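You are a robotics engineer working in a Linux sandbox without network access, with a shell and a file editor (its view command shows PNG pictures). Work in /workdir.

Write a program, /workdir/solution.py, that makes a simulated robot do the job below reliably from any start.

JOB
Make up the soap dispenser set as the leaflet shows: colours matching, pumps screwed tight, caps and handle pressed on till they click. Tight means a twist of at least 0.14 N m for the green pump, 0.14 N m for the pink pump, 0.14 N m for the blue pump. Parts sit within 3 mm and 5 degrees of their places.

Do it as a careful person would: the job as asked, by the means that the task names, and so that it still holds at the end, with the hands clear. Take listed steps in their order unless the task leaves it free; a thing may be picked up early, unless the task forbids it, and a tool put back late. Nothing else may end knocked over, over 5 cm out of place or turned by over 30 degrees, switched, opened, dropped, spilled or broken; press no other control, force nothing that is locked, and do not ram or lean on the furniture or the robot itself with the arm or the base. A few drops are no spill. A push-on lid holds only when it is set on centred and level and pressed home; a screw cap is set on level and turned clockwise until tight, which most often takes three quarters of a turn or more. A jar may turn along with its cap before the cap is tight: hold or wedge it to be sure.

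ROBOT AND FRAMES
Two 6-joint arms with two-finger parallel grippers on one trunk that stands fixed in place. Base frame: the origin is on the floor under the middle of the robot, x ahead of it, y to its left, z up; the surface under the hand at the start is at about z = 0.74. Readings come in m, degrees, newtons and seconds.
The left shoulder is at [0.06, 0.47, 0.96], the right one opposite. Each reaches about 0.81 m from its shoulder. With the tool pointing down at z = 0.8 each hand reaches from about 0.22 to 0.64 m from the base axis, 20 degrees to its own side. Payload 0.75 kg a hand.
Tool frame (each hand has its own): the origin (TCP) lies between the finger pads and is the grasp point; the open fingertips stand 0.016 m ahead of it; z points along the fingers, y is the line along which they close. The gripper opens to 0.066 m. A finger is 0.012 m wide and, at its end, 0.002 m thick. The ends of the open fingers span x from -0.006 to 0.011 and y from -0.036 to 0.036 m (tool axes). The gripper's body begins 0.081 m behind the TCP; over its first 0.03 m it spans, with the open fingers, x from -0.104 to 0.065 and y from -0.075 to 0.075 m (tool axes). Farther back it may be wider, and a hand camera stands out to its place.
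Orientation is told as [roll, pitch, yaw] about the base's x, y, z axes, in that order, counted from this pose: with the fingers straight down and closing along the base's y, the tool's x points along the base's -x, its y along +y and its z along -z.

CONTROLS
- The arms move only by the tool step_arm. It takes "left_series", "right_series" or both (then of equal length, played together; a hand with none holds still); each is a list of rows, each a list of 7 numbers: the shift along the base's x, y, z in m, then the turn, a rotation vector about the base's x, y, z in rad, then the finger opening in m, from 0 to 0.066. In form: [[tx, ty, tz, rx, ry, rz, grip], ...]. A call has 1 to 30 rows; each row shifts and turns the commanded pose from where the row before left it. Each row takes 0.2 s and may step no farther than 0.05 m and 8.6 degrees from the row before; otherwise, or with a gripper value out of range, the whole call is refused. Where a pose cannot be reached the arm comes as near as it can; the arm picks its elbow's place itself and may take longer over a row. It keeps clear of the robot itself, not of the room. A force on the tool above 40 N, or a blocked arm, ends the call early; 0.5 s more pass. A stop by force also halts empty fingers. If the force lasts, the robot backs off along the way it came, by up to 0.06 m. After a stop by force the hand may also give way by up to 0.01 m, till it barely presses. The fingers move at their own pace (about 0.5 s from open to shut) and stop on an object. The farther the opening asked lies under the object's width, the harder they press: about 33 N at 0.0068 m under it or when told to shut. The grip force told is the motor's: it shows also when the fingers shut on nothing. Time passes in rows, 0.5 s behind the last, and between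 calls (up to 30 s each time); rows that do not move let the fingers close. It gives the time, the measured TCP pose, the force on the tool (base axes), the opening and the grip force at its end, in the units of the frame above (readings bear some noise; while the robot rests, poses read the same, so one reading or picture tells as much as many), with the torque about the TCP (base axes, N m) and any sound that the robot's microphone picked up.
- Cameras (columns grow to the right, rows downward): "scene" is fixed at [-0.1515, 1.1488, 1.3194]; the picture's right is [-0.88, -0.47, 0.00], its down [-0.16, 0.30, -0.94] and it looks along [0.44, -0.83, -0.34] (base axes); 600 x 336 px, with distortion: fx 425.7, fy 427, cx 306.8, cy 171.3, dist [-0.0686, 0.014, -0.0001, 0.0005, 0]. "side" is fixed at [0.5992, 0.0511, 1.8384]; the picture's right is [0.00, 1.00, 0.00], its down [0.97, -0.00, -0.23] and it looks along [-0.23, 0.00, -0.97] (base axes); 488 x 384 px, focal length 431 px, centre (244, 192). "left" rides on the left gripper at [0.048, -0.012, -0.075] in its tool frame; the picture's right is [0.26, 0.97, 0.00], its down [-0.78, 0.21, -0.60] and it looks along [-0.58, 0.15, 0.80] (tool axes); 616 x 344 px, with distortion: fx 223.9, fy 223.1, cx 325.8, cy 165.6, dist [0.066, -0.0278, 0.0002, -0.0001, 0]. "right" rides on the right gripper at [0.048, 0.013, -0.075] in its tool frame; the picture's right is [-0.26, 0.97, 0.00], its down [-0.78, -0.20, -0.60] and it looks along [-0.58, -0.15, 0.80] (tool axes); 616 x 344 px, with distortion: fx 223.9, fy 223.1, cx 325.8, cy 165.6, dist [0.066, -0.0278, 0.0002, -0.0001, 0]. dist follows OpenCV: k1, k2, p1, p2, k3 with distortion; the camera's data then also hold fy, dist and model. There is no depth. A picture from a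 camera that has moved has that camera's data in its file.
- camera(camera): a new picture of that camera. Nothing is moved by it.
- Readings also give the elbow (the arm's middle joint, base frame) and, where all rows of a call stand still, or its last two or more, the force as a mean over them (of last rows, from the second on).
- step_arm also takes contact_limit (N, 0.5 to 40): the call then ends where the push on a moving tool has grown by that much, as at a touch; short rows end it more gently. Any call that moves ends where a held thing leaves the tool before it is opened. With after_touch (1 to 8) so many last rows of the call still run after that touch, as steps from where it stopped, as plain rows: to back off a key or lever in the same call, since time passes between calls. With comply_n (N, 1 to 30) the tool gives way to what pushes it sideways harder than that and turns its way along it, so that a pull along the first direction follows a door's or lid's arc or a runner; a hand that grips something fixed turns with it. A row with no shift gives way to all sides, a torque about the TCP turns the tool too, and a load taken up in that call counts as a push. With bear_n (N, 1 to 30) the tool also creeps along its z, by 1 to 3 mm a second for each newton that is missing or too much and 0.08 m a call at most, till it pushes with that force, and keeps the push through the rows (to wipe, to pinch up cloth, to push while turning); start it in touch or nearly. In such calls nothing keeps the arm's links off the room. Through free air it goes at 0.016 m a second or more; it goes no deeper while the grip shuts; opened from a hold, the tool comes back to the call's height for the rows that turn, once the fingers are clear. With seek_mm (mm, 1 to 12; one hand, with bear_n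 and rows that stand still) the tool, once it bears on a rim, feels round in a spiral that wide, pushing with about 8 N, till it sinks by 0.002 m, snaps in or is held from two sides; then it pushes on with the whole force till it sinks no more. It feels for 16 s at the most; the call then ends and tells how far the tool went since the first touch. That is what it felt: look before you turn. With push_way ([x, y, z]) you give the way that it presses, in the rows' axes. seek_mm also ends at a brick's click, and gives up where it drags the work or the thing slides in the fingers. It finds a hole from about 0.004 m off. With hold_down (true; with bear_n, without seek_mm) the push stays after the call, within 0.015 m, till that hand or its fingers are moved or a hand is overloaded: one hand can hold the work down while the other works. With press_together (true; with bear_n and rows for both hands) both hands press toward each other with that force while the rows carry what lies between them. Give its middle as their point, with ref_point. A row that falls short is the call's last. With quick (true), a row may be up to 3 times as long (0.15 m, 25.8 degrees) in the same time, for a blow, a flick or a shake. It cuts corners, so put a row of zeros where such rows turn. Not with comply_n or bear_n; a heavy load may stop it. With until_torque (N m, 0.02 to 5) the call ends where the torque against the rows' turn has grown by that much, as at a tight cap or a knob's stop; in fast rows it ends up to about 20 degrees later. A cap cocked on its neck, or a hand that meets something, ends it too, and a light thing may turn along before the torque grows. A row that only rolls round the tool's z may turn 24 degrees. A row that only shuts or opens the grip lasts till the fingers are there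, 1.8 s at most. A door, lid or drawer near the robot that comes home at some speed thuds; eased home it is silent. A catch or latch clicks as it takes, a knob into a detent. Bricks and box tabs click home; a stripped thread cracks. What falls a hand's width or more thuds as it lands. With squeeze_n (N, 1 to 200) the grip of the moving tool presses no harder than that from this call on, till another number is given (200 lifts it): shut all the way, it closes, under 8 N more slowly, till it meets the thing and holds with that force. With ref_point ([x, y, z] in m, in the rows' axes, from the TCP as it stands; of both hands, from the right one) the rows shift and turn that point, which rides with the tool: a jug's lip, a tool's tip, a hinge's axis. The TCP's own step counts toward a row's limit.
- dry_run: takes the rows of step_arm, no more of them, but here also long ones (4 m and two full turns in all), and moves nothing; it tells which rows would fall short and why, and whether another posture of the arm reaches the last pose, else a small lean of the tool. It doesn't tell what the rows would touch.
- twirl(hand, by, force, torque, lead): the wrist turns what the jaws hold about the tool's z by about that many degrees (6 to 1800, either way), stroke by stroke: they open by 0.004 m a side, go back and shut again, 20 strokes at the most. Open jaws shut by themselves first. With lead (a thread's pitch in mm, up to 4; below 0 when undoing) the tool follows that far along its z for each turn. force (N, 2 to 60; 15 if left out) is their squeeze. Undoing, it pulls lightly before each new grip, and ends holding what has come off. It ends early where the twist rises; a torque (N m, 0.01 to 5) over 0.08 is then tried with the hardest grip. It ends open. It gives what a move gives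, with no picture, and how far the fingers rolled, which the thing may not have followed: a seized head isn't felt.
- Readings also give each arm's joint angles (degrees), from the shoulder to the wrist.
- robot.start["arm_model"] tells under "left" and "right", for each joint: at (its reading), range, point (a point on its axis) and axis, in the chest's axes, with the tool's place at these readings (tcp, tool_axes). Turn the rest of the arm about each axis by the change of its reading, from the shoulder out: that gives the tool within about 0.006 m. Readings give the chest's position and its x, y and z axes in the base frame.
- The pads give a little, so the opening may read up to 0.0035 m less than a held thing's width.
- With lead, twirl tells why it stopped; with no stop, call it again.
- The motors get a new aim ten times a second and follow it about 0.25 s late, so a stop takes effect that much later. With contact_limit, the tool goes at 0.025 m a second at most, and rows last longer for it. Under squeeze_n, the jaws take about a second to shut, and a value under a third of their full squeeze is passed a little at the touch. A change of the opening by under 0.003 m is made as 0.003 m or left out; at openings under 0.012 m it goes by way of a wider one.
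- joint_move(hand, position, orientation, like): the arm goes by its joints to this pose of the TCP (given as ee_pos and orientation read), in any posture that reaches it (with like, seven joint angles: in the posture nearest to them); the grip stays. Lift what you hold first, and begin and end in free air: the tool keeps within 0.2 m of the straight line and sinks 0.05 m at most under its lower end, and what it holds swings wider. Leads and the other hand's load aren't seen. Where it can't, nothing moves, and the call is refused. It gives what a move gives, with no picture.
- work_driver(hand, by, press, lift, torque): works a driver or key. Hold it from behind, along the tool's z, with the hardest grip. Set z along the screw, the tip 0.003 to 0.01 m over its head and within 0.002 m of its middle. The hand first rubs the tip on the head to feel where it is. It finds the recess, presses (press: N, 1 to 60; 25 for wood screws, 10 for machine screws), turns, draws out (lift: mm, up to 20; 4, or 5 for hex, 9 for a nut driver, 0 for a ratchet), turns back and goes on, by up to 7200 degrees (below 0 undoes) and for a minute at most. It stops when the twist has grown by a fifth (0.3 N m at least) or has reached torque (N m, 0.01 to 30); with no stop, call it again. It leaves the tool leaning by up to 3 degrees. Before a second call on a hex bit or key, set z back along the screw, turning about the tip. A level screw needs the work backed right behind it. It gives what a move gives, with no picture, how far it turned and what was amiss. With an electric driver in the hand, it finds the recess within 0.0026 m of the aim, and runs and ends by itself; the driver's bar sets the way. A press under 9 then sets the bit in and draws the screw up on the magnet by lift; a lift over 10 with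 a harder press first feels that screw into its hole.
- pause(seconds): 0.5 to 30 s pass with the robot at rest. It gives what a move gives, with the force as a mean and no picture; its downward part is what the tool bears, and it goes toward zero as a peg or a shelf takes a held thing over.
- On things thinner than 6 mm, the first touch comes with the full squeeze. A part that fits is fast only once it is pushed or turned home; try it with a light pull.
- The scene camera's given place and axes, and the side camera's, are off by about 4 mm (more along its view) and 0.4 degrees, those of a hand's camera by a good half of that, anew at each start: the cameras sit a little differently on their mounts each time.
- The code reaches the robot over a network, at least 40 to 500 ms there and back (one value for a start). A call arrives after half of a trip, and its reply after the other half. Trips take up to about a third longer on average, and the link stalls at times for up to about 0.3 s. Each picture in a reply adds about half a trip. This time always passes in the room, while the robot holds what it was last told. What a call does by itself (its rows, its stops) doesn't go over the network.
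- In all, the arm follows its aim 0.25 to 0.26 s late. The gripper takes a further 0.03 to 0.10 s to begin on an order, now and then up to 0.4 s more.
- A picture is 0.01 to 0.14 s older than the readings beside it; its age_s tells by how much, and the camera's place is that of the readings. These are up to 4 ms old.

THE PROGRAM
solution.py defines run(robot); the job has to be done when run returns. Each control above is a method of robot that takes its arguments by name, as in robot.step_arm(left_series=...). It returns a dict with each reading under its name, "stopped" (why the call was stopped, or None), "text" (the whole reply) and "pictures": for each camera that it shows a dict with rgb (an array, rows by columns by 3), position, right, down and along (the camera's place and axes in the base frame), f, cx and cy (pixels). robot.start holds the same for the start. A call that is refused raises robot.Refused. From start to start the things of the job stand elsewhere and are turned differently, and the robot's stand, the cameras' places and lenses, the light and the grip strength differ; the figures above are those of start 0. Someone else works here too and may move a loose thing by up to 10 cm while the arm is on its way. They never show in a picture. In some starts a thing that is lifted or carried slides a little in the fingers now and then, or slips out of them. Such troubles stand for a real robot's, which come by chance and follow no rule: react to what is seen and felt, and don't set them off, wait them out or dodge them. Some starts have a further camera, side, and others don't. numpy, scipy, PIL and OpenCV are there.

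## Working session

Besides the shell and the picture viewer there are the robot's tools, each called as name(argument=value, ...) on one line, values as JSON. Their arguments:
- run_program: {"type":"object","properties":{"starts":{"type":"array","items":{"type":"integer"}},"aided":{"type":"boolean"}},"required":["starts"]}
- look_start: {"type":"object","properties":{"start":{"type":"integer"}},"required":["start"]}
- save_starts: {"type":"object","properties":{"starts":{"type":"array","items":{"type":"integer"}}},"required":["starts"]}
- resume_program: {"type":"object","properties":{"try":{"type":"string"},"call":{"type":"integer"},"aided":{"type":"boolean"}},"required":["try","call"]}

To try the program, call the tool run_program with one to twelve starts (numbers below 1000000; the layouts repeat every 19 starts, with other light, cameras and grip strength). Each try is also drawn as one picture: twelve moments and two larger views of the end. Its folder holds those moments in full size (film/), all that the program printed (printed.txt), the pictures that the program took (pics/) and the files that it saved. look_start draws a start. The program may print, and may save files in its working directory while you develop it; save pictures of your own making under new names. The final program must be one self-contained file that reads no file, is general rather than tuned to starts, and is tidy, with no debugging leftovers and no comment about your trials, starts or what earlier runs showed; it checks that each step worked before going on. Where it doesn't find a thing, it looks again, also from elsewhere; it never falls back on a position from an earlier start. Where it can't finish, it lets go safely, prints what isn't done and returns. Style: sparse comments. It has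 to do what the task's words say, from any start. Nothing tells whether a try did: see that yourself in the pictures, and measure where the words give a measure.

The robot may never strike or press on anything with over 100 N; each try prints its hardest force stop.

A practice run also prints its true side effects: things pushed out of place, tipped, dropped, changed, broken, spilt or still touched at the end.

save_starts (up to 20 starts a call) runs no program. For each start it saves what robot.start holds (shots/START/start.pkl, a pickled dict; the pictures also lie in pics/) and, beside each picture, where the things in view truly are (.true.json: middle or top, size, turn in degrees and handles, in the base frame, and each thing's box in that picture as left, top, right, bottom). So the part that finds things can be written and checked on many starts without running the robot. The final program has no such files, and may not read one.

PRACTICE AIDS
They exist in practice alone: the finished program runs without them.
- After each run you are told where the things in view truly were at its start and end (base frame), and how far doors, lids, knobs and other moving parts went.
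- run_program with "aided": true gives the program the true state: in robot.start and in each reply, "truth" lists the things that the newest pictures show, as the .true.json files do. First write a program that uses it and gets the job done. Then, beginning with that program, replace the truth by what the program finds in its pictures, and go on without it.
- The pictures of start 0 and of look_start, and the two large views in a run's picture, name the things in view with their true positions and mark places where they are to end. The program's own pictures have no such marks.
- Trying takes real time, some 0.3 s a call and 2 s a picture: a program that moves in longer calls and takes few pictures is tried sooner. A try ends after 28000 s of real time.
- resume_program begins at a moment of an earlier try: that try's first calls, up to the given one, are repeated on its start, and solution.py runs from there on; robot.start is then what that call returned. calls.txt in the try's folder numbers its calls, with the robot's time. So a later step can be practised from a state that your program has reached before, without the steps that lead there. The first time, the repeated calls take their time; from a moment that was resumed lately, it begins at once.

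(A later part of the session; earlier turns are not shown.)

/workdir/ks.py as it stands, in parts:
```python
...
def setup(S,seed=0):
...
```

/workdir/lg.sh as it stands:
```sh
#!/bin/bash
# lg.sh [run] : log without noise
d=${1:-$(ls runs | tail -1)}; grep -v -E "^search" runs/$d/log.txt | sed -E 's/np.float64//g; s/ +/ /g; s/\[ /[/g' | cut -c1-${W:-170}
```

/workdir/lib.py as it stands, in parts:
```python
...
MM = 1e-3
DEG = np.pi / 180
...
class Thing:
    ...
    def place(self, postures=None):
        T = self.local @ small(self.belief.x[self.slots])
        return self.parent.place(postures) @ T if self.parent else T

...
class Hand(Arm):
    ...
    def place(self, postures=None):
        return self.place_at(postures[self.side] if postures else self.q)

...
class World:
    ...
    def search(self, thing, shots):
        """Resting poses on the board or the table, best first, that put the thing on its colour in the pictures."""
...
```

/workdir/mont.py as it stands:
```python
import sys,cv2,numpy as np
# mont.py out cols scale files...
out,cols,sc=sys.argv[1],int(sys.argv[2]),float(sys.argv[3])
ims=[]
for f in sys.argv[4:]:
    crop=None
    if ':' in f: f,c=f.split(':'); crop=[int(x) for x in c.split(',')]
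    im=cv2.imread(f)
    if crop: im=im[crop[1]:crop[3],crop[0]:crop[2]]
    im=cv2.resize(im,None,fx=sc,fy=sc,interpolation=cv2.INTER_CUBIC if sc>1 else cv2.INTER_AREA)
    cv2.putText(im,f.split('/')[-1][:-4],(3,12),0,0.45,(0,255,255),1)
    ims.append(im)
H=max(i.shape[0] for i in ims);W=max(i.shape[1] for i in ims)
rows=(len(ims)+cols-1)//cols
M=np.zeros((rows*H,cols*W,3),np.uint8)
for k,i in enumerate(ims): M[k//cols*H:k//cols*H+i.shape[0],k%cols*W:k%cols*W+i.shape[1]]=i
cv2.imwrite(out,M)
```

```bash
cd /workdir && cat dev/p9z_steps.py
```

```text
# ---------------------------------------------------------------- the job

FLOOR, PUMP_SEAT, COLLAR, THREAD = 6 * MM, 92.7 * MM, 16.8 * MM, 5.5 * MM
SLOT_X, SLOT_DEPTH, HOLE_DEPTH = -37.8 * MM, 14 * MM, 28 * MM
BOSS, STROKE = 31.5 * MM, 330 * DEG
LABEL_HALF, AZIMUTHS = 57 * DEG, np.arange(180) * 2 * DEG
# The ticket goes in leaning toward the robot, since the fingers find no room beside the bottles.
SLANTS = [pose(EZ * (SLOT_DEPTH - 3 * MM)) @ turn(EY, -angle * DEG) for angle in (7, 10)]


class Job(Handler):
    """The steps of the leaflet. Each can be begun again after any Trouble."""

    def __init__(self, world):
        super().__init__(world)
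        self.dither, self.clicks = np.zeros(3), 0

    def seat(self, thing):
        """What a part sits on in the finished set, and where."""
        world = self.world
        if thing.kind == "pump":
            return world.bottles[thing.colour], pose(EZ * PUMP_SEAT)
        if thing.kind == "cap":
            return world.pumps[thing.colour], pose(EZ * COLLAR)
        return world.carrier, pose((SLOT_X * (thing is world.ticket), HOLE_Y.get(thing.colour, 0) * MM, FLOOR))

    def bring(self, thing, poses):
        """Get a part over one of these poses, given in its seat's frame. Returns the hand and that pose."""
        parent, seat = self.seat(thing)
        poses = [seat @ T for T in poses]
        goals = [parent.place() @ T for T in poses]
        hand = thing.parent if thing.parent in self.world.hands else self.pick(thing, goals)
        self.clicks = self.world.link.clicks
        return hand, pose(self.dither) @ self.carry(hand, thing, parent, poses)

    def lower(self, hand, thing, T, slack, touching=True):
        """Bring the held part down to T, or back off if it stays higher than the slack."""
        self.line(hand, self.tool_for(hand, thing, T), 2.5 * MM, touching)
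        self.check_hold(hand)
        dbg('lower', thing.name, (thing.place() - T)[:3, 3] / MM, hand.reading('wrist_force'))  # DBG
        if thing.place()[2, 3] - T[2, 3] > slack:
            self.back_off(hand, thing)

    def back_off(self, hand, thing):
        parent, seat = self.seat(thing)
        hand.relax()
        rise = (parent.place() @ seat - thing.place())[2, 3] + max(HOLDS[thing.kind].hover, 0.025)
        self.withdraw(hand, max(rise, 5 * MM))
        raise Trouble(f"the {thing.name} does not go in")

    def confirm(self, thing, *hands):
        """See that a part stands on its seat."""
        parent, seat = self.seat(thing)
        seat = seat @ turn(EZ, heading(inv(parent.place()) @ thing.place()) * (thing.kind == "pump"))
        self.stir()
        thing.put(parent, seat, spread((0.3, 0.3, 3), (1, 1, 0)))
        seen = self.look(*hands)
        height = (thing.place() - parent.place() @ seat)[2, 3]
        dbg('confirm', thing.name, seen[thing], round(height / MM, 1)); dbg_truth(self.world, thing, self.world.carrier)  # DBG
        if not well_seen(seen, thing) or abs(height) > 2.5 * MM:
            return False
        thing.put(parent, seat, spread((0.1, 0.1, 0.3), (0.2, 0.2, 0)))
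        return True

    def insist(self, thing, hand):
        """Confirm a part, from two sides if need be; one that is not home counts as loose again."""
        if self.confirm(thing, hand):
            return
        self.withdraw(hand, 0.03)
        self.watch(self.other(hand), apply(thing.place(), thing.skin))
        if not self.confirm(thing, *self.world.hands):
            thing.attach(self.world.board)
            thing.loosen(spread(5, 8))
            if not well_seen(self.world.fit(self.shots), thing):
                self.missing[thing] = thing.place()[:3, 3]
            raise Trouble(f"the {thing.name} is not in its place")

    def fit_bottle(self, bottle):
        hand, goal = self.bring(bottle, TURNS)
        self.align(hand, bottle, raised(goal, HOLE_DEPTH + 4 * MM), 0.9 * MM)
        self.lower(hand, bottle, raised(goal, HOLE_DEPTH - 12 * MM), 8 * MM, False)
        self.lower(hand, bottle, raised(goal, -2 * MM), 9 * MM)
        self.release(hand, bottle, self.world.board, 0.03)
        self.insist(bottle, hand)

    def fit_pump(self, pump):
        bottle, seat = self.seat(pump)
        if pump.parent is not bottle:
            hand, goal = self.bring(pump, TURNS)
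            self.align(hand, pump, raised(goal, 0.097), 3.5 * MM, EZ * -77 * MM)
            self.align(hand, pump, raised(goal, 0.036), 2.5 * MM)
            local = inv(bottle.place()) @ goal
            self.measure(hand, pump, 1, 2)
            goal = bottle.place() @ local
            self.align(hand, pump, raised(goal, 0.017), 0.8 * MM)
            self.lower(hand, pump, raised(goal, -2 * MM), THREAD + 6 * MM, False)
            self.release(hand, pump, bottle, 0.055)
            pump.put(bottle, raised(seat, THREAD) @ turn(EZ, heading(pump.local)), spread((0.3, 0.3, 1.5), (0.5, 0.5, 0)))
        hand = min(self.world.hands, key=lambda hand: norm(apply(hand.base(), hand.chain.shoulder) - pump.place()[:3, 3]))
        self.visit(hand, self.over_boss(hand, pump, -STROKE / 2, 0.042), 0.05)
        sweep = [np.r_[hand.q[:5], roll] for roll in HEADINGS]
        if self.clearance(hand, sweep, []).min() < 0.06:
            self.park(self.other(hand))
        self.stir()
        self.look(hand)
        for angle in (STROKE, STROKE, 130 * DEG):
            self.turn_pump(hand, pump, -STROKE / 2, angle, 16)
            tight = angle < STROKE and self.tighten(hand, pump)
            self.leave_boss(hand)
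        if not self.confirm(pump, hand) or not tight:
            self.withdraw(hand, 0.03)
            raise Trouble(f"the {pump.name} is not tight")
        self.face_label(hand, pump)
        hand.opening = 0.05
        self.withdraw(hand, 0.036)

    def over_boss(self, hand, pump, roll, height):
        """Upright, with the fingertips this high over the collar and the last joint at roll."""
        point = pump.place()[:3, 3] + EZ * (COLLAR + 5 * MM + height)
        x, y, _ = point - hand.chain.shoulder
        yaw = np.arctan2(y, x) - roll - hand.belief.x[hand.joint_slots][5]
        return self.within_reach(hand, pose(point, facing(yaw)) @ pose(-PINCH))

    def turn_pump(self, hand, pump, roll, angle, newtons):
        """One stroke. The jaws hold the boss, so that the fingertips can bear on the collar below it."""
        hand.opening = 0.046
        if abs(roll - hand.q[5]) > 5 * DEG:
            hand.spin(roll - hand.q[5], 22 * DEG)
        for height in (1.5 * MM, 3.5 * MM, 0, 5.5 * MM):
            self.settle(hand, self.over_boss(hand, pump, roll, height + 1.5 * MM), 1.1 * MM, PINCH, 6)
            hand.grip(0)
            dbg('boss', hand.width, (apply(hand.place(), PINCH) - pump.place()[:3, 3]) / MM)  # DBG
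            if abs(hand.width - BOSS) < 3.5 * MM:
                break
            self.leave_boss(hand)
        else:
            raise Trouble(f"the {pump.name} could not be gripped")
        if newtons:
            hand.push(newtons)
        hand.spin(angle, 12 * DEG, True, force=-EZ * newtons)
        pump.local = pump.local @ turn(EZ, -angle)
        pump.local[2, 3] = max(PUMP_SEAT, pump.local[2, 3] - THREAD * abs(angle) / (720 * DEG))
        dbg('turned', (apply(hand.place(), PINCH) - pump.place()[:3, 3]) / MM, hand.reading('wrist_force'), dbg_rel(self.world, pump))  # DBG

    def leave_boss(self, hand):
        hand.relax()
        hand.grip(0.046)
        self.withdraw(hand, 0.011)

    def tighten(self, hand, pump):
        """Press the bottle down and cant it in its hole so that it sticks, and turn till the twist stops the hand."""
        carrier, upright, stops = self.world.carrier.place(), hand.q, 0
        homeward = carrier[:3, 1] * (1 if (inv(carrier) @ self.world.board.place())[1, 3] > 0 else -1)
        pivot = pose(apply(pump.parent.place(), EZ * HOLE_DEPTH / 2))
        for side in (homeward, -homeward):
            canted = hand.solve(pivot @ turn(np.cross(EZ, side), 2 * DEG) @ inv(pivot) @ hand.place(), 3 * DEG)
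            if canted is not None and (canted[2] > 45 * DEG or side[1] * hand.sign > 0):
                break
        force = 7 * side - 28 * EZ
        while stops < 2 and hand.q[5] < STROKE / 2 - 25 * DEG:
            hand.push(28)
            hand.follow(np.linspace(hand.goal, np.r_[canted[:5], hand.goal[5]], 4)[1:], True, force=force)
            hand.spin(min(60 * DEG, STROKE / 2 - hand.q[5]), 3 * DEG, True, force=force, rest=0, until_torque=0.25)
            stops += "torque" in str(hand.link.read["stopped"])
            dbg('wedge', bool(hand.link.read["stopped"]), hand.q[5] // DEG, dbg_rel(self.world, pump))  # DBG
        pump.local = pump.local @ turn(EZ, upright[5] - hand.q[5])
        hand.follow(np.linspace(hand.q, np.r_[upright[:5], hand.q[5]], 4), True)
        return stops > 0

    def label_votes(self, bottle, shot):
        """For each azimuth: above zero where the label shows, below where the bare bottle does."""
        out = np.c_[np.cos(AZIMUTHS), np.sin(AZIMUTHS), 0 * AZIMUTHS]
        points = apply(bottle.place(), out * 24.7 * MM + np.linspace(50, 70, 5)[:, None, None] * EZ * MM).reshape(-1, 3)
        camera = shot.camera
        toward = out[:, :2] @ unit(apply(inv(bottle.place()), camera[:3, 3])[:2]) > np.cos(38 * DEG)
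        bare = sample(shot.view.masks[bottle.colour], shot.view.project(camera, points))
        votes = (1 - 2 * bare) * self.visible(shot.view, camera, points, self.world.placed())
        return toward * votes.reshape(5, -1).mean(0)

    def face_label(self, hand, pump):
        """Look round the bottle for an edge of its label, and turn the label to the front."""
        bottle, votes = pump.parent, np.zeros(len(AZIMUTHS))
        covers = np.abs(wrap(AZIMUTHS[:, None] - AZIMUTHS)) < LABEL_HALF
        for _ in range(9):
            votes += self.label_votes(bottle, self.shots[0])
            score = covers @ votes
            odds = np.exp(score - score.max())
            middle = np.angle(odds * covers[odds.argmax()] @ np.exp(1j * AZIMUTHS))
            doubt = np.sqrt(odds @ wrap(AZIMUTHS - middle) ** 2 / odds.sum())
            angle = wrap(middle - np.pi)
            dbg('label', round(angle / DEG), round(doubt / DEG), dbg_rel(self.world, pump))  # DBG
            if doubt < 6 * DEG:
                if abs(angle) < 3.5 * DEG:
                    return
                angle += 2 * np.pi * (angle < STROKE - 2 * np.pi)
                self.turn_pump(hand, pump, np.clip(hand.q[5], -STROKE / 2 - min(angle, 0), STROKE / 2 - max(angle, 0)), angle, 0)
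                self.leave_boss(hand)
                votes, middle = 0 * votes, np.pi
            x, y, _ = apply(inv(bottle.place()) @ hand.place(), hand.mount[:3, 3])
            rolls = wrap(hand.q[5] + np.arctan2(y, x) - middle + np.array([1, -1]) * LABEL_HALF)
            hand.spin(min(np.clip(rolls, -STROKE / 2, STROKE / 2) - hand.q[5], key=abs), 22 * DEG)
            self.stir()
            self.look(hand)

    def press(self, hand, forces):
        """Push down ever harder till the part clicks; tells whether it has."""
        for newtons in forces:
            if self.world.link.clicks == self.clicks:
                hand.push(newtons)
                dbg('press', newtons, hand.place()[:3, 3] / MM, hand.reading('wrist_force'), hand.width)  # DBG
        return self.world.link.clicks > self.clicks

    def press_top(self, thing):
        """Press a part that stands in place home with the fingertips."""
        top = apply(thing.place(), EZ * thing.skin[:, 2].max())
        hand = min(self.world.hands, key=lambda hand: norm(hand.chain.shoulder - top))
        T = pose(top + EZ * 5 * MM, facing(heading(self.world.carrier.place()) - hand.sign * 90 * DEG)) @ pose(-PINCH)
        self.visit(hand, self.within_reach(hand, raised(T, 0.025)), HOLDS[thing.kind].thick / 2)
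        self.settle(hand, self.within_reach(hand, raised(T, 5 * MM)), MM, PINCH)
        self.line(hand, raised(hand.place(), -10 * MM), 2.5 * MM)
        clicked = self.press(hand, (12, 20, 26, 31))
        hand.relax()
        self.withdraw(hand, 0.03)
        hand.grip(OPEN)
        return hand, clicked

    def snap_on(self, hand, thing):
        clicked = self.press(hand, (9, 16, 22, 27))
        self.release(hand, thing, self.world.board)
        if not clicked:
            self.stir()
            self.look(*self.world.hands)
            hand, clicked = self.press_top(thing)
        if not clicked:
            raise Trouble(f"the {thing.name} has not clicked home")
        if not self.confirm(thing, hand):
            thing.put(*self.seat(thing), spread(0.3, 0.3))

    def fit_cap(self, cap):
        pump = self.world.pumps[cap.colour]
        hand, goal = self.bring(cap, TURNS)
        past_nozzle = pose(pump.place()[:3, 0] * -2.3 * MM) @ goal
        self.align(hand, cap, raised(past_nozzle, 0.037), 0.9 * MM)
        self.lower(hand, cap, raised(past_nozzle, 0.024), 7 * MM, False)
        self.lower(hand, cap, raised(goal, 0.012), 7 * MM)
        self.lower(hand, cap, goal, 7 * MM)
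        self.snap_on(hand, cap)

    def fit_ticket(self, ticket):
        carrier = self.world.carrier
        hand, goal = self.bring(ticket, SLANTS)
        self.align(hand, ticket, raised(goal, 6 * MM), 0.6 * MM)
        self.lower(hand, ticket, goal, 7 * MM, False)
        self.lower(hand, ticket, goal @ pose(EZ * -3 * MM), 7 * MM)
        self.measure(hand, ticket, 0.7, 1.5)
        corners = apply(inv(carrier.place() @ self.seat(ticket)[1]) @ ticket.place(), [EY * 0.035, EY * -0.035])
        dbg('corners', corners.ravel() / MM)  # DBG
        if corners[:, 2].max() > SLOT_DEPTH - MM or np.abs(corners[:, 0]).max() > 2.5 * MM:
            self.back_off(hand, ticket)
        ticket.attach(self.world.board)
        hand.grip(7 * MM)
        self.line(hand, pose(goal[:3, 2] * 0.03) @ hand.place())
        self.insist(ticket, self.other(hand))

    def fit_handle(self, handle):
        hand, goal = self.bring(handle, TURNS[::12])
        self.align(hand, handle, raised(goal, HOLE_DEPTH + 4 * MM), 0.7 * MM)
        self.lower(hand, handle, raised(goal, HOLE_DEPTH - 12 * MM), 9 * MM, False)
        self.lower(hand, handle, raised(goal, 2 * MM), 8 * MM)
        self.snap_on(hand, handle)

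    def persist(self, step, thing):
        for attempt in range(7):
            self.dither = self.random.normal(0, 0.3 * MM * max(attempt - 1, 0), 3) * (1, 1, 0)
            try:
                for hand in self.world.hands:
                    self.check_hold(hand)
                return step(thing)
            except Trouble as trouble:
                dbg('TROUBLE', self.world.link.calls, trouble)  # DBG
                last = trouble
        raise last

    def clear_hands(self):
        for hand in self.world.hands:
            thing = self.held(hand)
            for stand in self.stands(thing)[:5] if thing else []:
                try:
                    self.set_down(hand, thing, stand)
                    break
                except Trouble:
                    continue
        for hand in self.world.hands:
            try:
                self.park(hand)
            except Trouble as trouble:
                print(f"Not parked: {trouble}.")


def run(robot):
    world = World(Link(robot))
    job = Job(world)
    steps = ([(job.fit_bottle, bottle) for bottle in world.bottles.values()]
             + [(job.fit_pump, pump) for pump in world.pumps.values()]
             + [(job.fit_cap, cap) for cap in world.caps.values()]
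             + [(job.fit_ticket, world.ticket), (job.fit_handle, world.handle)])
    try:
        job.survey()
        while steps:
            dbg_save(job, steps[0][1].name)  # DBG
            job.persist(*steps[0])
            del steps[0]
        print("The set is made up.")
    except Trouble as trouble:
        print(f"Stopped: {trouble}. Not done: {', '.join(thing.name for _, thing in steps)}.")
    job.clear_hands()
```

```bash
cd /workdir && cat ks.py && cat ksall.sh && cat t21.py && cat t20.py && cat ed.py lo.sh build.sh && ls runs | tail -12 && ls shots | head -50 | tr '\n' ' ' && df -h . | tail -1
```

```text
# kinematic dry run of the whole job: ks.py starts...
import os; os.environ['DBGLOG']='/tmp/ks%d.txt'%os.getpid()
import sys, json, time, pickle
import lib
from lib import *
LOG=[]
lib.dbg=lambda *a: LOG.append(' '.join(map(str,a)))
lib.dbg_truth=lambda *a: None
lib.dbg_rel=lambda *a: ''
class FLink:
    def __init__(s,st): s.read=dict(st); s.clicks=0; s.calls=0; s.rows=0; s.pics=0
realq=Arm.q.fget
Arm.q=property(lambda s: s.__dict__.setdefault('_q',None) if s.__dict__.get('_q') is not None else realq(s))
Arm.width=property(lambda s: s.__dict__.get('_w',OPEN))
def follow(s,path,touching=False,force=(0,0,0),rest=1,opening=None,**o):
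    path=list(path) or [s.q]
    job=s.link.job; th=job.held(s)
    if s.opening>0: s._w=s.opening
    if job.world.board.known:
        fine=np.vstack([np.linspace(a,b,3)[1:] for a,b in zip([s.q]+list(path),path)])
        ign=[job.cur]
        c=job.clearance(s,fine,job.obstacles(s,ign)).min()
        if c<1*MM:
            who=[t.name for t in job.world.things if t.known and t is not job.cur and job.clearance(s,fine,[(so,T) for tt,so,T in job.world.placed() if tt is t],sinks=()).min()<1*MM]
            who+=[s.side[0]]+[sys._getframe(k).f_code.co_name for k in (1,2)]
            job.near[(job.cur.name,tuple(who))]=min(job.near.get((job.cur.name,tuple(who)),9),round(c/MM,1))
    if opening: s.opening=s._w=opening
    s._q=np.array(path[-1]); s.goal=s._q; s.link.calls+=1; s.link.rows+=len(path)+rest
    s.link.read['stopped']='torque' if 'until_torque' in o else None
    if force[2]<-8 and job.cur.kind in('cap','handle'): s.link.clicks+=1
    return True
Arm.follow=follow
def grip(s,o):
    s.opening=o; j=s.link.job; s.link.calls+=1; s.link.rows+=3
    s._w=o if o>0 else (BOSS if j.cur.kind=='pump' and j.cur.parent is not j.world.board else HOLDS[j.cur.kind].thick-MM)
Arm.grip=grip
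class Seen(dict):
    def __missing__(s,k): return (50,50)
def look(s,*h): s.world.link.pics+=len(h); return Seen()
Finder.look=look
Job.face_label=lambda s,h,p: (h.spin(-STROKE/2-h.q[5],22*DEG), s.turn_pump(h,p,-STROKE/2,3,0), s.leave_boss(h))
def setup(S,seed=0):
    st=pickle.load(open(f'shots/{S}/start.pkl','rb')); link=FLink(st); w=World(link); job=Job(w); link.job=job; job.cur=w.board; job.near={}
    tr={}
    for c,s in itertools.product(('left','right','scene','side'),(S%19,S%19+19)):
        tr.update({t['name']:t for t in json.load(open(f'shots/{s}/pics/000_{c}.true.json'))['things']})
    for h in w.hands: job.park(h)
    rng=np.random.default_rng(S+seed); w.belief.x[:36]=rng.normal(0,1,36)*np.sqrt(np.diag(w.belief.P)[:36])
    o=np.r_[tr['bottle carrier']['centre'][:2],.749]+[.006,0,0]; z=np.zeros(6)
    w.board.put(None,pose(o),z); w.carrier.put(w.board,pose(),z)
    w.ticket.put(w.board,pose(np.r_[TICKET_STAND,0]*MM),z); w.handle.put(w.board,pose(np.r_[HANDLE_STAND,0]*MM),z)
    for t in w.things[4:]:
        u=tr[t.name]; c=np.array(u['centre'])-o
        if u['tilt']>45: T=pose(c)@turn(EZ,(u['yaw']+float(os.environ.get('LY',0)))*DEG)@turn(EY,90*DEG)@pose(-EZ*.053)
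        else: T=pose((c[0],c[1],RACK_TOP*MM*(t.kind=='pump')))
        t.put(w.board,T,z)
    return w,job
if __name__=='__main__':
  for S in map(int,sys.argv[1:]):
    LOG.clear(); t0=time.process_time(); w,job=setup(S)
    steps=([(job.fit_bottle,b) for b in w.bottles.values()]+[(job.fit_pump,p) for p in w.pumps.values()]+[(job.fit_cap,c) for c in w.caps.values()]+[(job.fit_ticket,w.ticket),(job.fit_handle,w.handle)])
    out=[]
    for f,t in steps:
        job.cur=t; n=len(LOG)
        try: job.persist(f,t)
        except Trouble as e:
            out.append(f'FAIL {t.name} {e}'); t.put(*job.seat(t),np.zeros(6))
        pl=[l.split() for l in LOG[n:] if l.startswith('plan')]; tb={l.split(' ',2)[2] for l in LOG[n:] if l.startswith('TROUBLE')}
        if pl:
            p=pl[-1]; i=p.index('tilt'); out.append(f"{t.kind[0]}:{p[i-2]}{p[i-1][0]}{p[i+1]}"+(f'x{len(pl)}' if len(pl)>1 else '')+(str(tb) if tb else ''))
    print(S,w.board.place()[:2,3],' '.join(out),'| calls',w.link.calls,'rows',w.link.rows,'pics',w.link.pics,'cpu %.0f'%(time.process_time()-t0),job.near or '',flush=True)
    open(f'/tmp/ks_{S}.txt','w').write('\n'.join(LOG))
#!/bin/bash
cd /workdir; ./build.sh; export OMP_NUM_THREADS=1 OPENBLAS_NUM_THREADS=1
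timeout 560 python3 ks.py 0 1 2 3 4 5 6 7 8 9 > /tmp/a.txt 2>&1 &
timeout 560 python3 ks.py 10 11 12 13 14 15 16 17 18 > /tmp/b.txt 2>&1; wait; cat /tmp/a.txt /tmp/b.txt | sed 's/np.float64//g'
from ks import *
w,job=setup(8)
for t in w.things[4:]: t.put(*job.seat(t),np.zeros(6))
ob=[(s,T) for t,s,T in w.placed() if t is not w.ticket]
def cl(T,width=.003):
    f=apply(T,np.vstack([finger_points(width)]+finger_pieces(width))); p=apply(T,PALM[:,:3])
    return min(s.distance((f-U[:3,3])@U[:3,:3]).min() for s,U in ob)/MM, min((s.distance((p-U[:3,3])@U[:3,:3])-PALM[:,3]).min() for s,U in ob)/MM
seat=w.carrier.place()@job.seat(w.ticket)[1]
for slant,phi in ((7,0),(10,0),(13,0),(8,12),(8,20)):
  print('slant',slant,'phi',phi)
  for aside,h in ((-22,42.5),(0,42.5),(22,42.5),(31,42.5),(31,39),(33,36)):
    o=[]
    for tilt in (-20,-10,0,10,20,30,40,50,60,70,80):
        goal=seat@pose(EZ*(9 if phi==0 else 6)*MM)@turn(EY,-slant*DEG)@pose(EY*-.035)@turn(EX,phi*DEG)@pose(EY*.035)
        G=pose((0,aside*MM,h*MM),facing(-90*DEG,(tilt+phi)*DEG))@pose(-PINCH)
        o.append('%d:%.0f/%.0f'%(tilt,*cl(goal@G)))
    print('  ',aside,h,' '.join(o))
from ks import *
for S in (6,9):
    w,job=setup(S); th=w.bottles['pink']; w.bottles['green'].put(*job.seat(w.bottles['green']),np.zeros(6)); w.belief.x[:36]=0
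    now=th.place()
    for h in w.hands:
        ob=job.obstacles(h,[th])
        for tilt in (-90,-75,-60,-45,-30,-15,12,22,30,45,60,75,90,100):
            o=[]
            for yaw in np.arange(-180,180,7.5):
                T=now@grasp('bottle',yaw*DEG,tilt*DEG); q=h.solve(T,2.5*DEG)
                if q is None: continue
                c=job.clearance(h,[q],ob,.05,sinks=())[0]/MM
                if c<3: continue
                cargo=apply(inv(T)@now,th.skin); e=[]
                for way in (EZ,-T[:3,2],unit(-T[:3,2]*(1,1,0)),EY,-EY):
                    ps=[h.solve(pose(EZ*.012+way*f)@T) for f in np.arange(0,10)*.015]; ps=[p for p in ps if p is not None]
                    e.append(f"{job.clearance(h,ps,ob,.05,cargo,()).min()/MM:.0f}/{len(ps)}" if ps else '-')
                o.append(f"y{yaw:.0f} c{c:.0f} q{(q[1:3]/DEG).round()} {' '.join(e)}")
            if o: print(S,h.side,tilt,' | '.join(o[::max(1,len(o)//4)]))
def sub(f,a,b,n=1):
    f='/workdir/dev/'+f; s=open(f).read(); assert s.count(a)>=1,(f,a); assert n==0 or s.count(a)==1,(f,a,'multiple'); open(f,'w').write(s.replace(a,b))
#!/bin/bash
# lo.sh run : compact log (last settle only)
W=${W:-150} ./lg.sh $1 | grep -v -E "truth carrier|^fit|^travel|torque grew" | sed -E 's/np.int64//g' | awk '/settle/{l=$0;n++;next}{if(l){print n l; l="";n=0}; print}'
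#!/bin/bash
# build.sh [extra file]: lib.py = dev/p*.py ; solution.py = lib.py + extra
cd /workdir; cat dev/p[0-9]*.py > lib.py; cat lib.py $1 > solution.py
017_start1
018_start1
019_start1
020_start1
021_start1
022_start1
023_start1
024_start1
025_start0
025_start12
025_start3
025_start8
0 1 10 11 12 13 14 15 16 17 18 19 2 20 21 22 23 24 25 26 27 28 29 3 30 31 32 33 34 35 36 37 4 46 5 6 65 7 8 9 /dev/vda        252G  4.3G   77G   6% /
```

```bash
cd /workdir && ls shots/6 shots/6/pics && python3 mont.py m1.png 2 1.5 shots/6/pics/000_side.png shots/9/pics/000_side.png shots/6/pics/000_scene.png shots/9/pics/000_scene.png
```

```text
shots/6:
pics
start.pkl

shots/6/pics:
000_left.json
000_left.png
000_left.true.json
000_right.json
000_right.png
000_right.true.json
000_scene.json
000_scene.png
000_scene.true.json
000_side.json
000_side.png
000_side.true.json
```

View /workdir/m1.png

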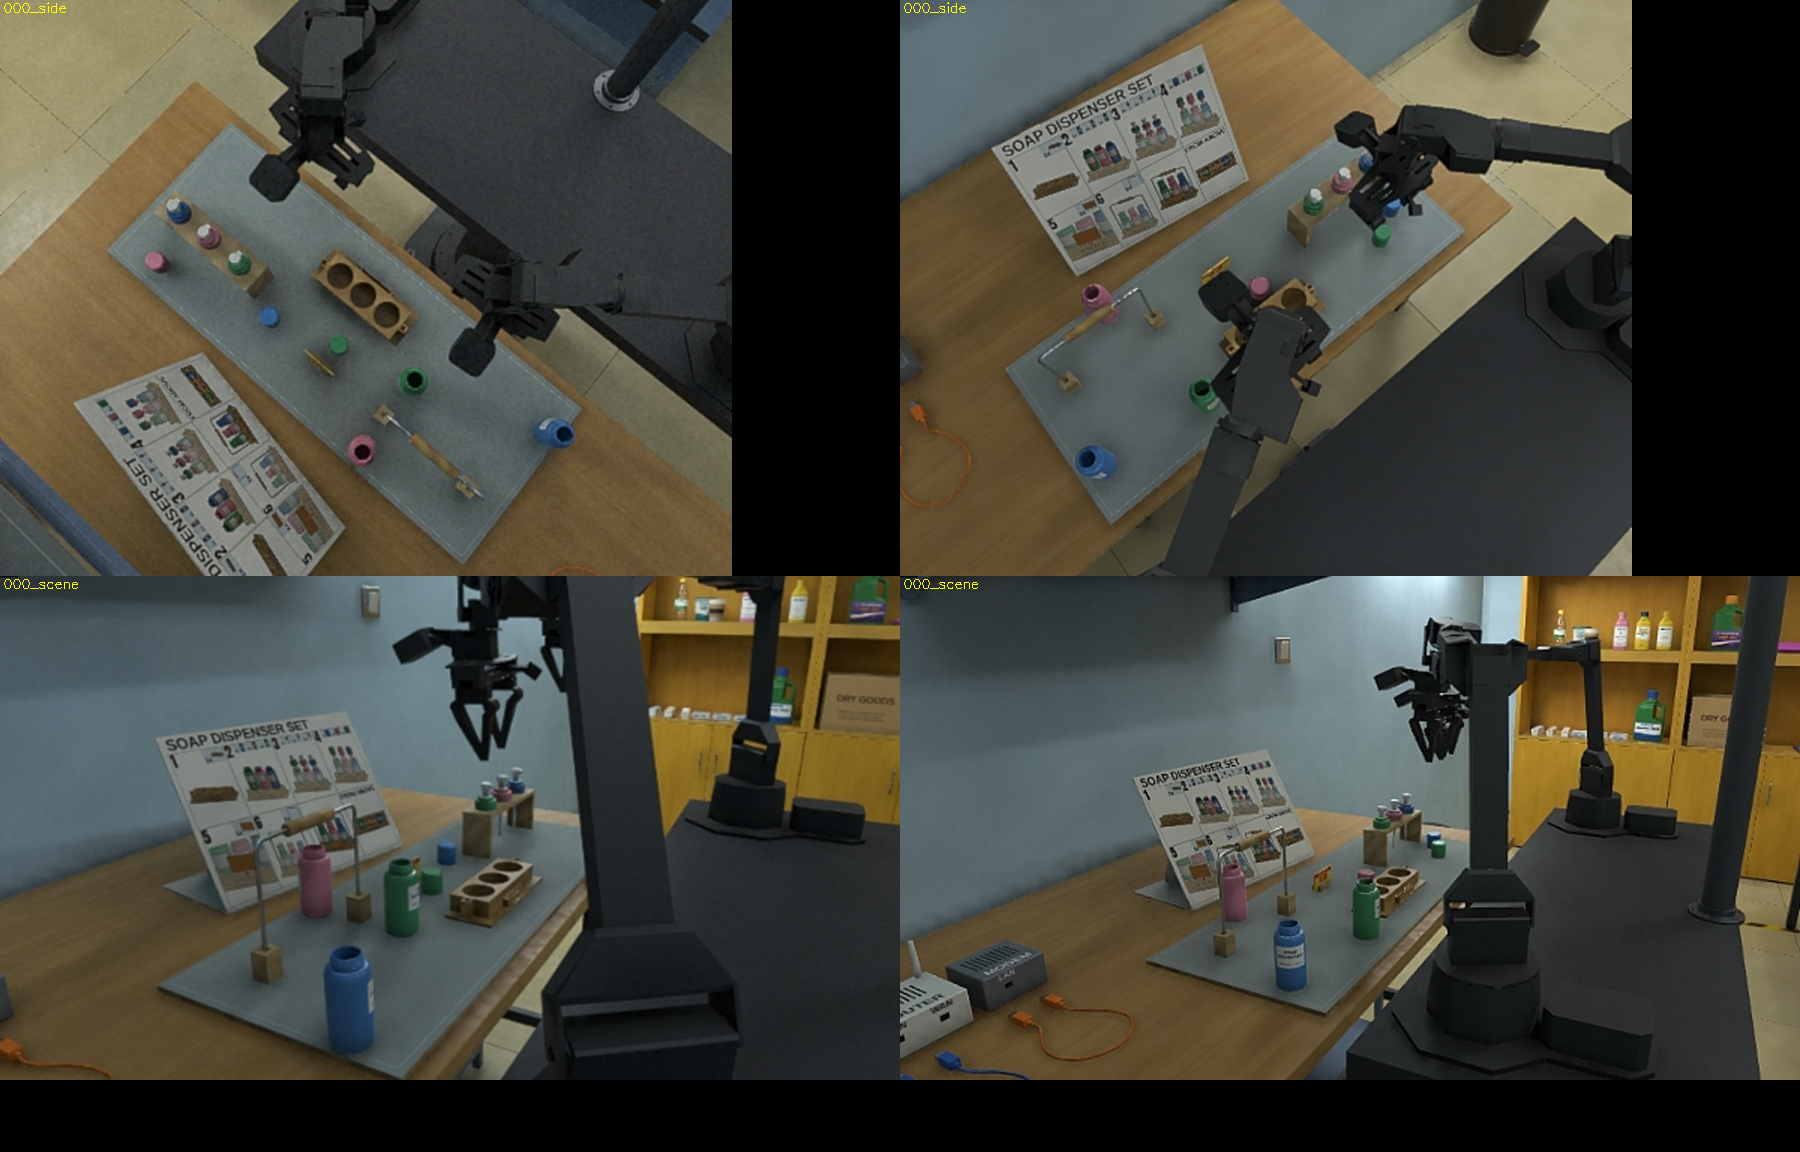

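```bash
cd /workdir && cat off.py; ls runs/025_start0/ov | tail -8; ls runs/025_start0; ls runs/025_start0/film; python3 - <<'E'
from ks import *
for S in (6,9):
    w,job=setup(S); print(S,w.board.place()[:3,3],{t.name:(t.local[:2,3]/MM).round().tolist() for t in w.things[4:] if t.kind!='pump'})
print((w.hands[0].chain.low/DEG),(w.hands[0].chain.high/DEG),w.hands[0].chain.hand,w.hands[0].chain.upper,w.hands[0].chain.fore)
E
```

```text
import os; os.environ['DBGLOG']='/tmp/dbg.txt'
from lib import *
import lib
def load(p): return lib.dbg_load(None,p)
def shots(m,run):
    w=m.world; f=open(f'runs/{run}/trace.pkl','rb')
    while 1:
        try: n,name,args,rep=pickle.load(f)
        except EOFError: return
        w.link.read.update(rep); w.link.calls=n
        if name=='camera':
            h=w.hands[args['camera']=='right']; yield Shot(h,rep['pictures'][h.side],w.hands),{t['name']:t for t in rep.get('truth') or []}
0576l.jpg
0588l.jpg
0589r.jpg
0598l.jpg
0599r.jpg
0614l.jpg
0615r.jpg
0627l.jpg
calls.txt
ck_14.pkl
ck_199.pkl
ck_290.pkl
ck_440.pkl
ck_496.pkl
ck_51.pkl
ck_520.pkl
ck_543.pkl
ck_573.pkl
ck_75.pkl
ck_97.pkl
film
film.png
log.txt
ov
pics
printed.txt
solution.py
trace.pkl
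00_0s.png
01_59s.png
02_105s.png
03_151s.png
04_218s.png
05_315s.png
06_439s.png
07_607s.png
08_830s.png
09_969s.png
10_1132s.png
11_1259s.png
6 [ 0.41 -0.12  0.75] {'green bottle': [67.0, 174.0], 'pink bottle': [217.0, 183.0], 'blue bottle': [-26.0, 424.0], 'green cap': [101.0, 26.0], 'pink cap': [207.0, -348.0], 'blue cap': [146.0, -109.0]}
9 [ 0.41 -0.02  0.75] {'green bottle': [-42.0, 190.0], 'pink bottle': [226.0, 237.0], 'blue bottle': [-15.0, 403.0], 'green cap': [-5.0, -294.0], 'pink cap': [66.0, -25.0], 'blue cap': [33.0, -361.0]}
[-175. -104.    2. -175. -105. -175.] [175.  70. 178. 175. 126. 175.] 0.1997475907238933 0.30588659663345824 0.2999494790793943
```

```bash
cd /workdir && python3 mont.py m1.png 2 0.75 runs/025_start0/ov/0576l.jpg runs/025_start0/ov/0588l.jpg runs/025_start0/ov/0589r.jpg runs/025_start0/ov/0627l.jpg; ./lo.sh 025_start0 | tail -42
```

```text
lower blue cap [-0.89 1.3 3.55] [5.5 8. -0.6]
lower blue cap [-0.82 1.77 2.75] [0.2 -0.3 3.1]
 ! 539 ['heard: snap']
press 9 [360.92 19.93 893.64] [0.1 -0.7 13.2] 0.035
confirm blue cap ((77), (77)) 2.6
 truth blue cap true [0. -60. 135.] tilt 0 yaw -152.0 est-true [-1.1 -0.3 1.3] lean 1.1
CHECKPOINT ticket 543 time 1089.8 12:51:30
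plan ticket 32 left tilt 12 0.0 [-37. 53. 54. -10. 67. 58.]
 truth ticket true [150. 20. 21.] tilt 0 yaw -90.0 est-true [0.5 0.4 -0. ] lean 0.4
4 settle [-0.1 0.3 -1. -0.3 -0.3 0. ]
gripped ticket 0.0017 33.0 [0.1 -0.3 0.56 0.44 0.3 0.12]
 truth ticket true [-41. 0. 55.] tilt 9 yaw -91.0 est-true [0.3 -0.8 -0.4] lean 9.4
10 settle [0.2 0.3 1.5 -0.1 0.2 -0.5]
lower ticket [-0.1 -2.07 2.07] [-0.2 -0.8 2.5]
lower ticket [0.28 -2.15 4.67] [-1.8 2.4 7.1]
 truth ticket true [-40. -2. 39.] tilt 10 yaw -92.0 est-true [0. -0.3 0.4] lean 10.4
corners [0.87 33.43 12.6 0.74 -36.57 12.86]
confirm ticket ((20), (9)) 2.0
 truth ticket true [-36. -1. 27.] tilt 5 yaw -91.0 est-true [-0.5 -0.5 2. ] lean 1.1
CHECKPOINT handle 573 time 1147.1 12:52:57
plan handle 6 left tilt 0 0.0 [-16. 24. 79. 1. 77. 75.]
 truth handle true [145. 270. 94.] tilt 0 yaw -90.0 est-true [-0.1 1.8 0.5] lean 0.1
6 settle [0.6 -0.6 1.1 0.1 -0.2 -0. ]
gripped handle 0.0158 32.6 [-0.57 0.76 -1.21 -0.06 0.16 0.06]
 truth handle true [6. -4. 144.] tilt 2 yaw -92.0 est-true [0.2 0. -0.1] lean 2.9
4 settle [0.1 -0. -0.3 -0.1 -0.3 -0.2]
lower handle [3.27 -3.6 9.72] [4.3 -5.5 11. ]
TROUBLE 595 the handle does not go in
 truth handle true [0. 2. 145.] tilt 3 yaw -91.0 est-true [0.4 1.6 -0.1] lean 3.4
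10 settle [-1.6 0.9 -1. 0.5 0.3 -0.1]
lower handle [5.12 -7.29 11.51] [3.2 -2.6 15.9]
TROUBLE 611 the handle does not go in
 truth handle true [-1. 0. 146.] tilt 2 yaw -92.0 est-true [0.5 1.3 0.5] lean 2.1
4 settle [0.5 -0. 1. 0. 0.1 0.2]
lower handle [1.09 0.64 -2.51] [1.3 -0.7 2.4]
lower handle [0.89 0.41 -0.32] [1.8 -0.9 7.9]
press 9 [367.81 76.03 938.05] [-0.7 2.9 14.2] 0.0145
press 16 [368.11 76.23 937.65] [1.2 0. 20.5] 0.0145
 ! 623 ['heard: snap']
press 22 [367.42 77.01 934.08] [2.1 0.1 22.5] 0.0139
confirm handle ((119), (104)) -0.3
 truth handle true [1. -2. 101.] tilt 0 yaw -91.0 est-true [0.3 0.4 -0.8] lean 0.4
```

View /workdir/m1.png

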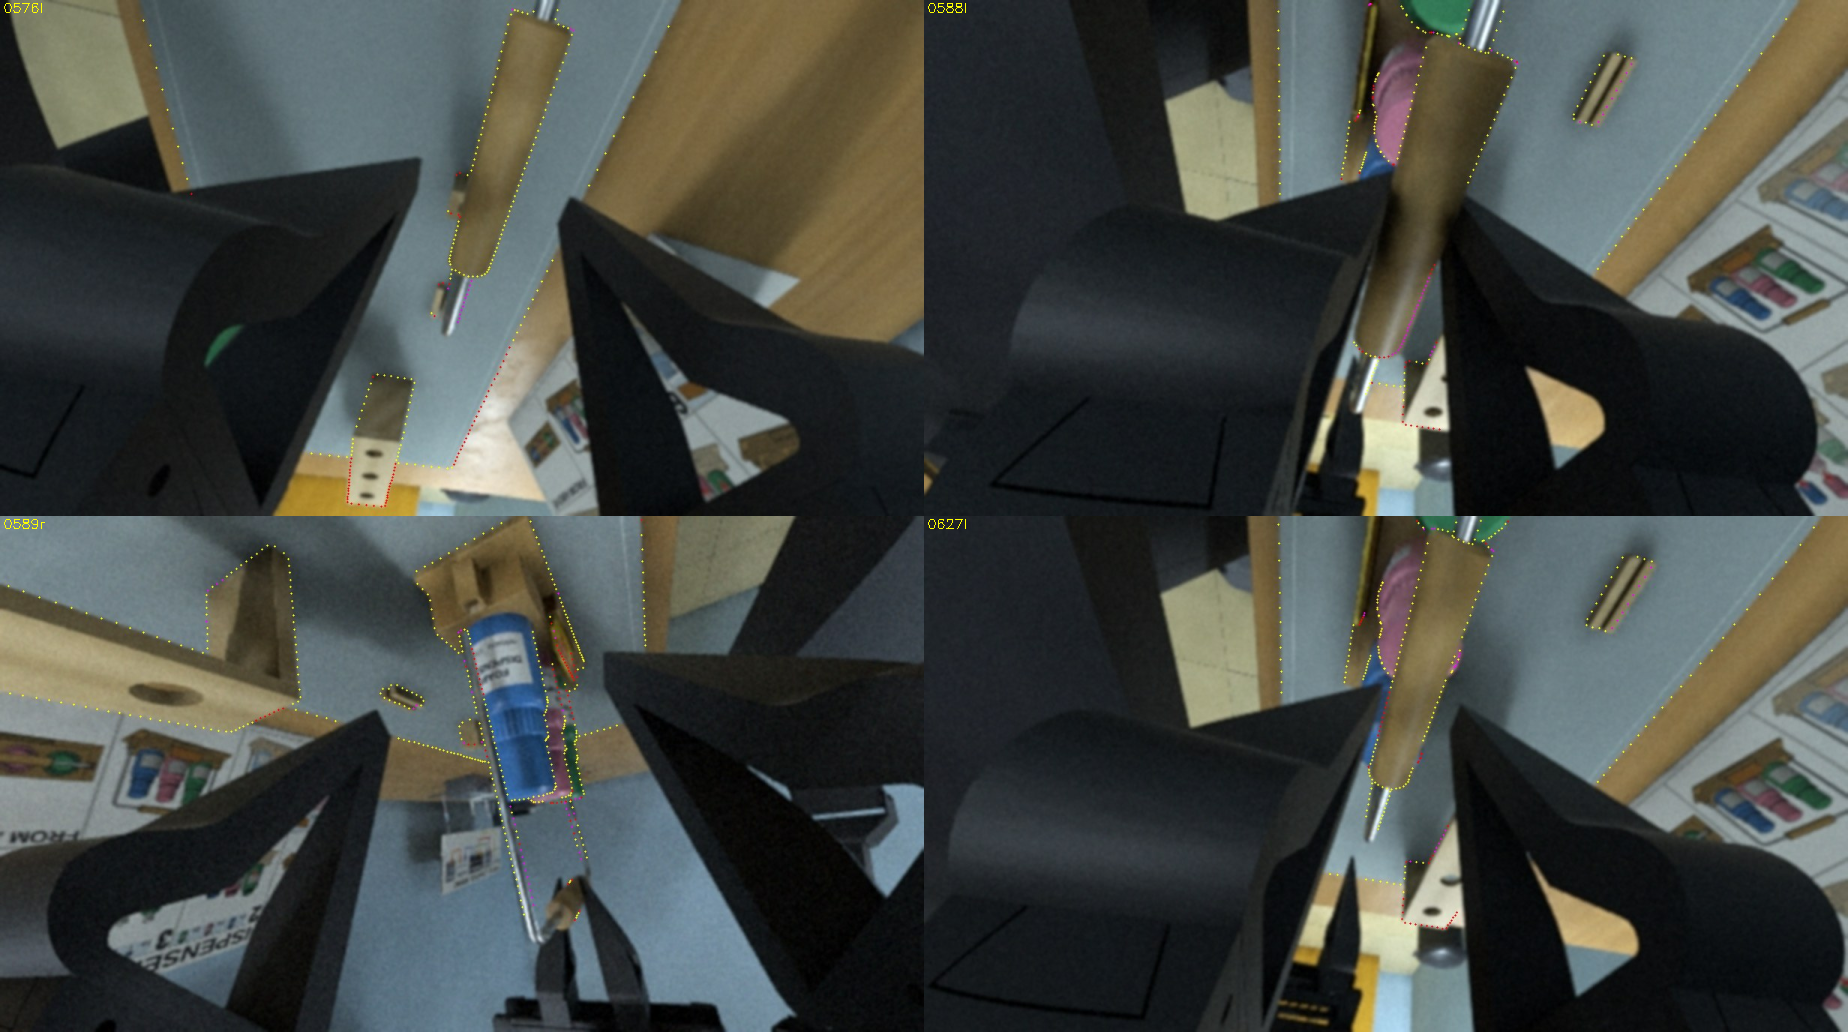

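```bash
cd /workdir && cp -r dev dev_025 && python3 - <<'E'
import re,glob,numpy as np,collections
d=collections.defaultdict(list)
for f in glob.glob('runs/025_start*/log.txt'):
    for l in open(f):
        if l.startswith('fit'):
            for n,a,b in re.findall(r'(\w+):(\d+)/(\d+)',l):
                k=n if n in('boar','carr','tick','hand') else n[2:]
                if int(b)>24: d[k].append((round(int(a)/int(b),2),int(b)))
for k,v in d.items():
    v.sort(); print(k,len(v),'median',v[len(v)//2][0],'low',v[:9])
E
cat tt.py
```

```text
boar 328 median 0.85 low [(0.4, 181), (0.41, 169), (0.47, 40), (0.49, 164), (0.5, 141), (0.5, 141), (0.51, 136), (0.51, 150), (0.52, 64)]
carr 280 median 0.96 low [(0.21, 34), (0.39, 94), (0.4, 99), (0.41, 102), (0.42, 40), (0.42, 86), (0.43, 82), (0.43, 83), (0.46, 35)]
tick 181 median 0.51 low [(0.07, 27), (0.09, 33), (0.11, 28), (0.12, 33), (0.18, 33), (0.19, 48), (0.22, 59), (0.24, 25), (0.3, 71)]
hand 177 median 0.75 low [(0.44, 39), (0.56, 356), (0.57, 351), (0.6, 198), (0.6, 361), (0.6, 361), (0.6, 361), (0.6, 361), (0.6, 361)]
bo 615 median 0.86 low [(0.0, 25), (0.0, 40), (0.0, 40), (0.0, 41), (0.0, 41), (0.0, 42), (0.0, 42), (0.0, 43), (0.0, 47)]
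pu 502 median 0.85 low [(0.44, 36), (0.47, 64), (0.5, 28), (0.51, 59), (0.56, 27), (0.56, 41), (0.57, 49), (0.57, 63), (0.58, 62)]
ca 245 median 0.95 low [(0.32, 47), (0.4, 45), (0.41, 34), (0.41, 39), (0.42, 33), (0.43, 28), (0.43, 35), (0.43, 44), (0.45, 33)]
# tt.py run a b name... : truth per call
import pickle,sys,numpy as np
run,a,b,*names=sys.argv[1:]
f=open(f'runs/{run}/trace.pkl','rb')
while 1:
    try: n,name,args,rep=pickle.load(f)
    except EOFError: break
    if n>int(b): break
    if n>=int(a):
        tr={t['name']:t for t in rep.get('truth') or []}; s='left' if 'left_series' in args else 'right'
        print(n,s[0] if name=='step_arm' else name[:3],*( [rep[s+'_ee_pos'],rep[s+'_wrist_force'],rep[s+'_width']] if name=='step_arm' else []),*[(np.round(np.array(t['centre'])*1000).astype(int).tolist(),t['tilt'],round(t['yaw'])) for k in names for nm,t in tr.items() if k in nm],rep.get('heard') or '')
```

```bash
cd /workdir && python3 - <<'E'
import re,glob
for f in sorted(glob.glob('runs/025_start*/log.txt')):
    o=[]
    for l in open(f):
        m=re.search(r'carr:(\d+)/(\d+)',l)
        if l.startswith('fit') and m and int(m[2])>24 and int(m[1])<.65*int(m[2]): o.append(f"{l.split()[1]}:{m[1]}/{m[2]}")
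    print(f,*o)
E
```

```text
runs/025_start0/log.txt
runs/025_start12/log.txt 88:17/40 88:16/35 88:17/29 88:17/31 88:17/31
runs/025_start3/log.txt 504:37/94 517:35/82 523:36/83 529:42/102 529:40/99 535:36/86 548:7/34
runs/025_start8/log.txt
```

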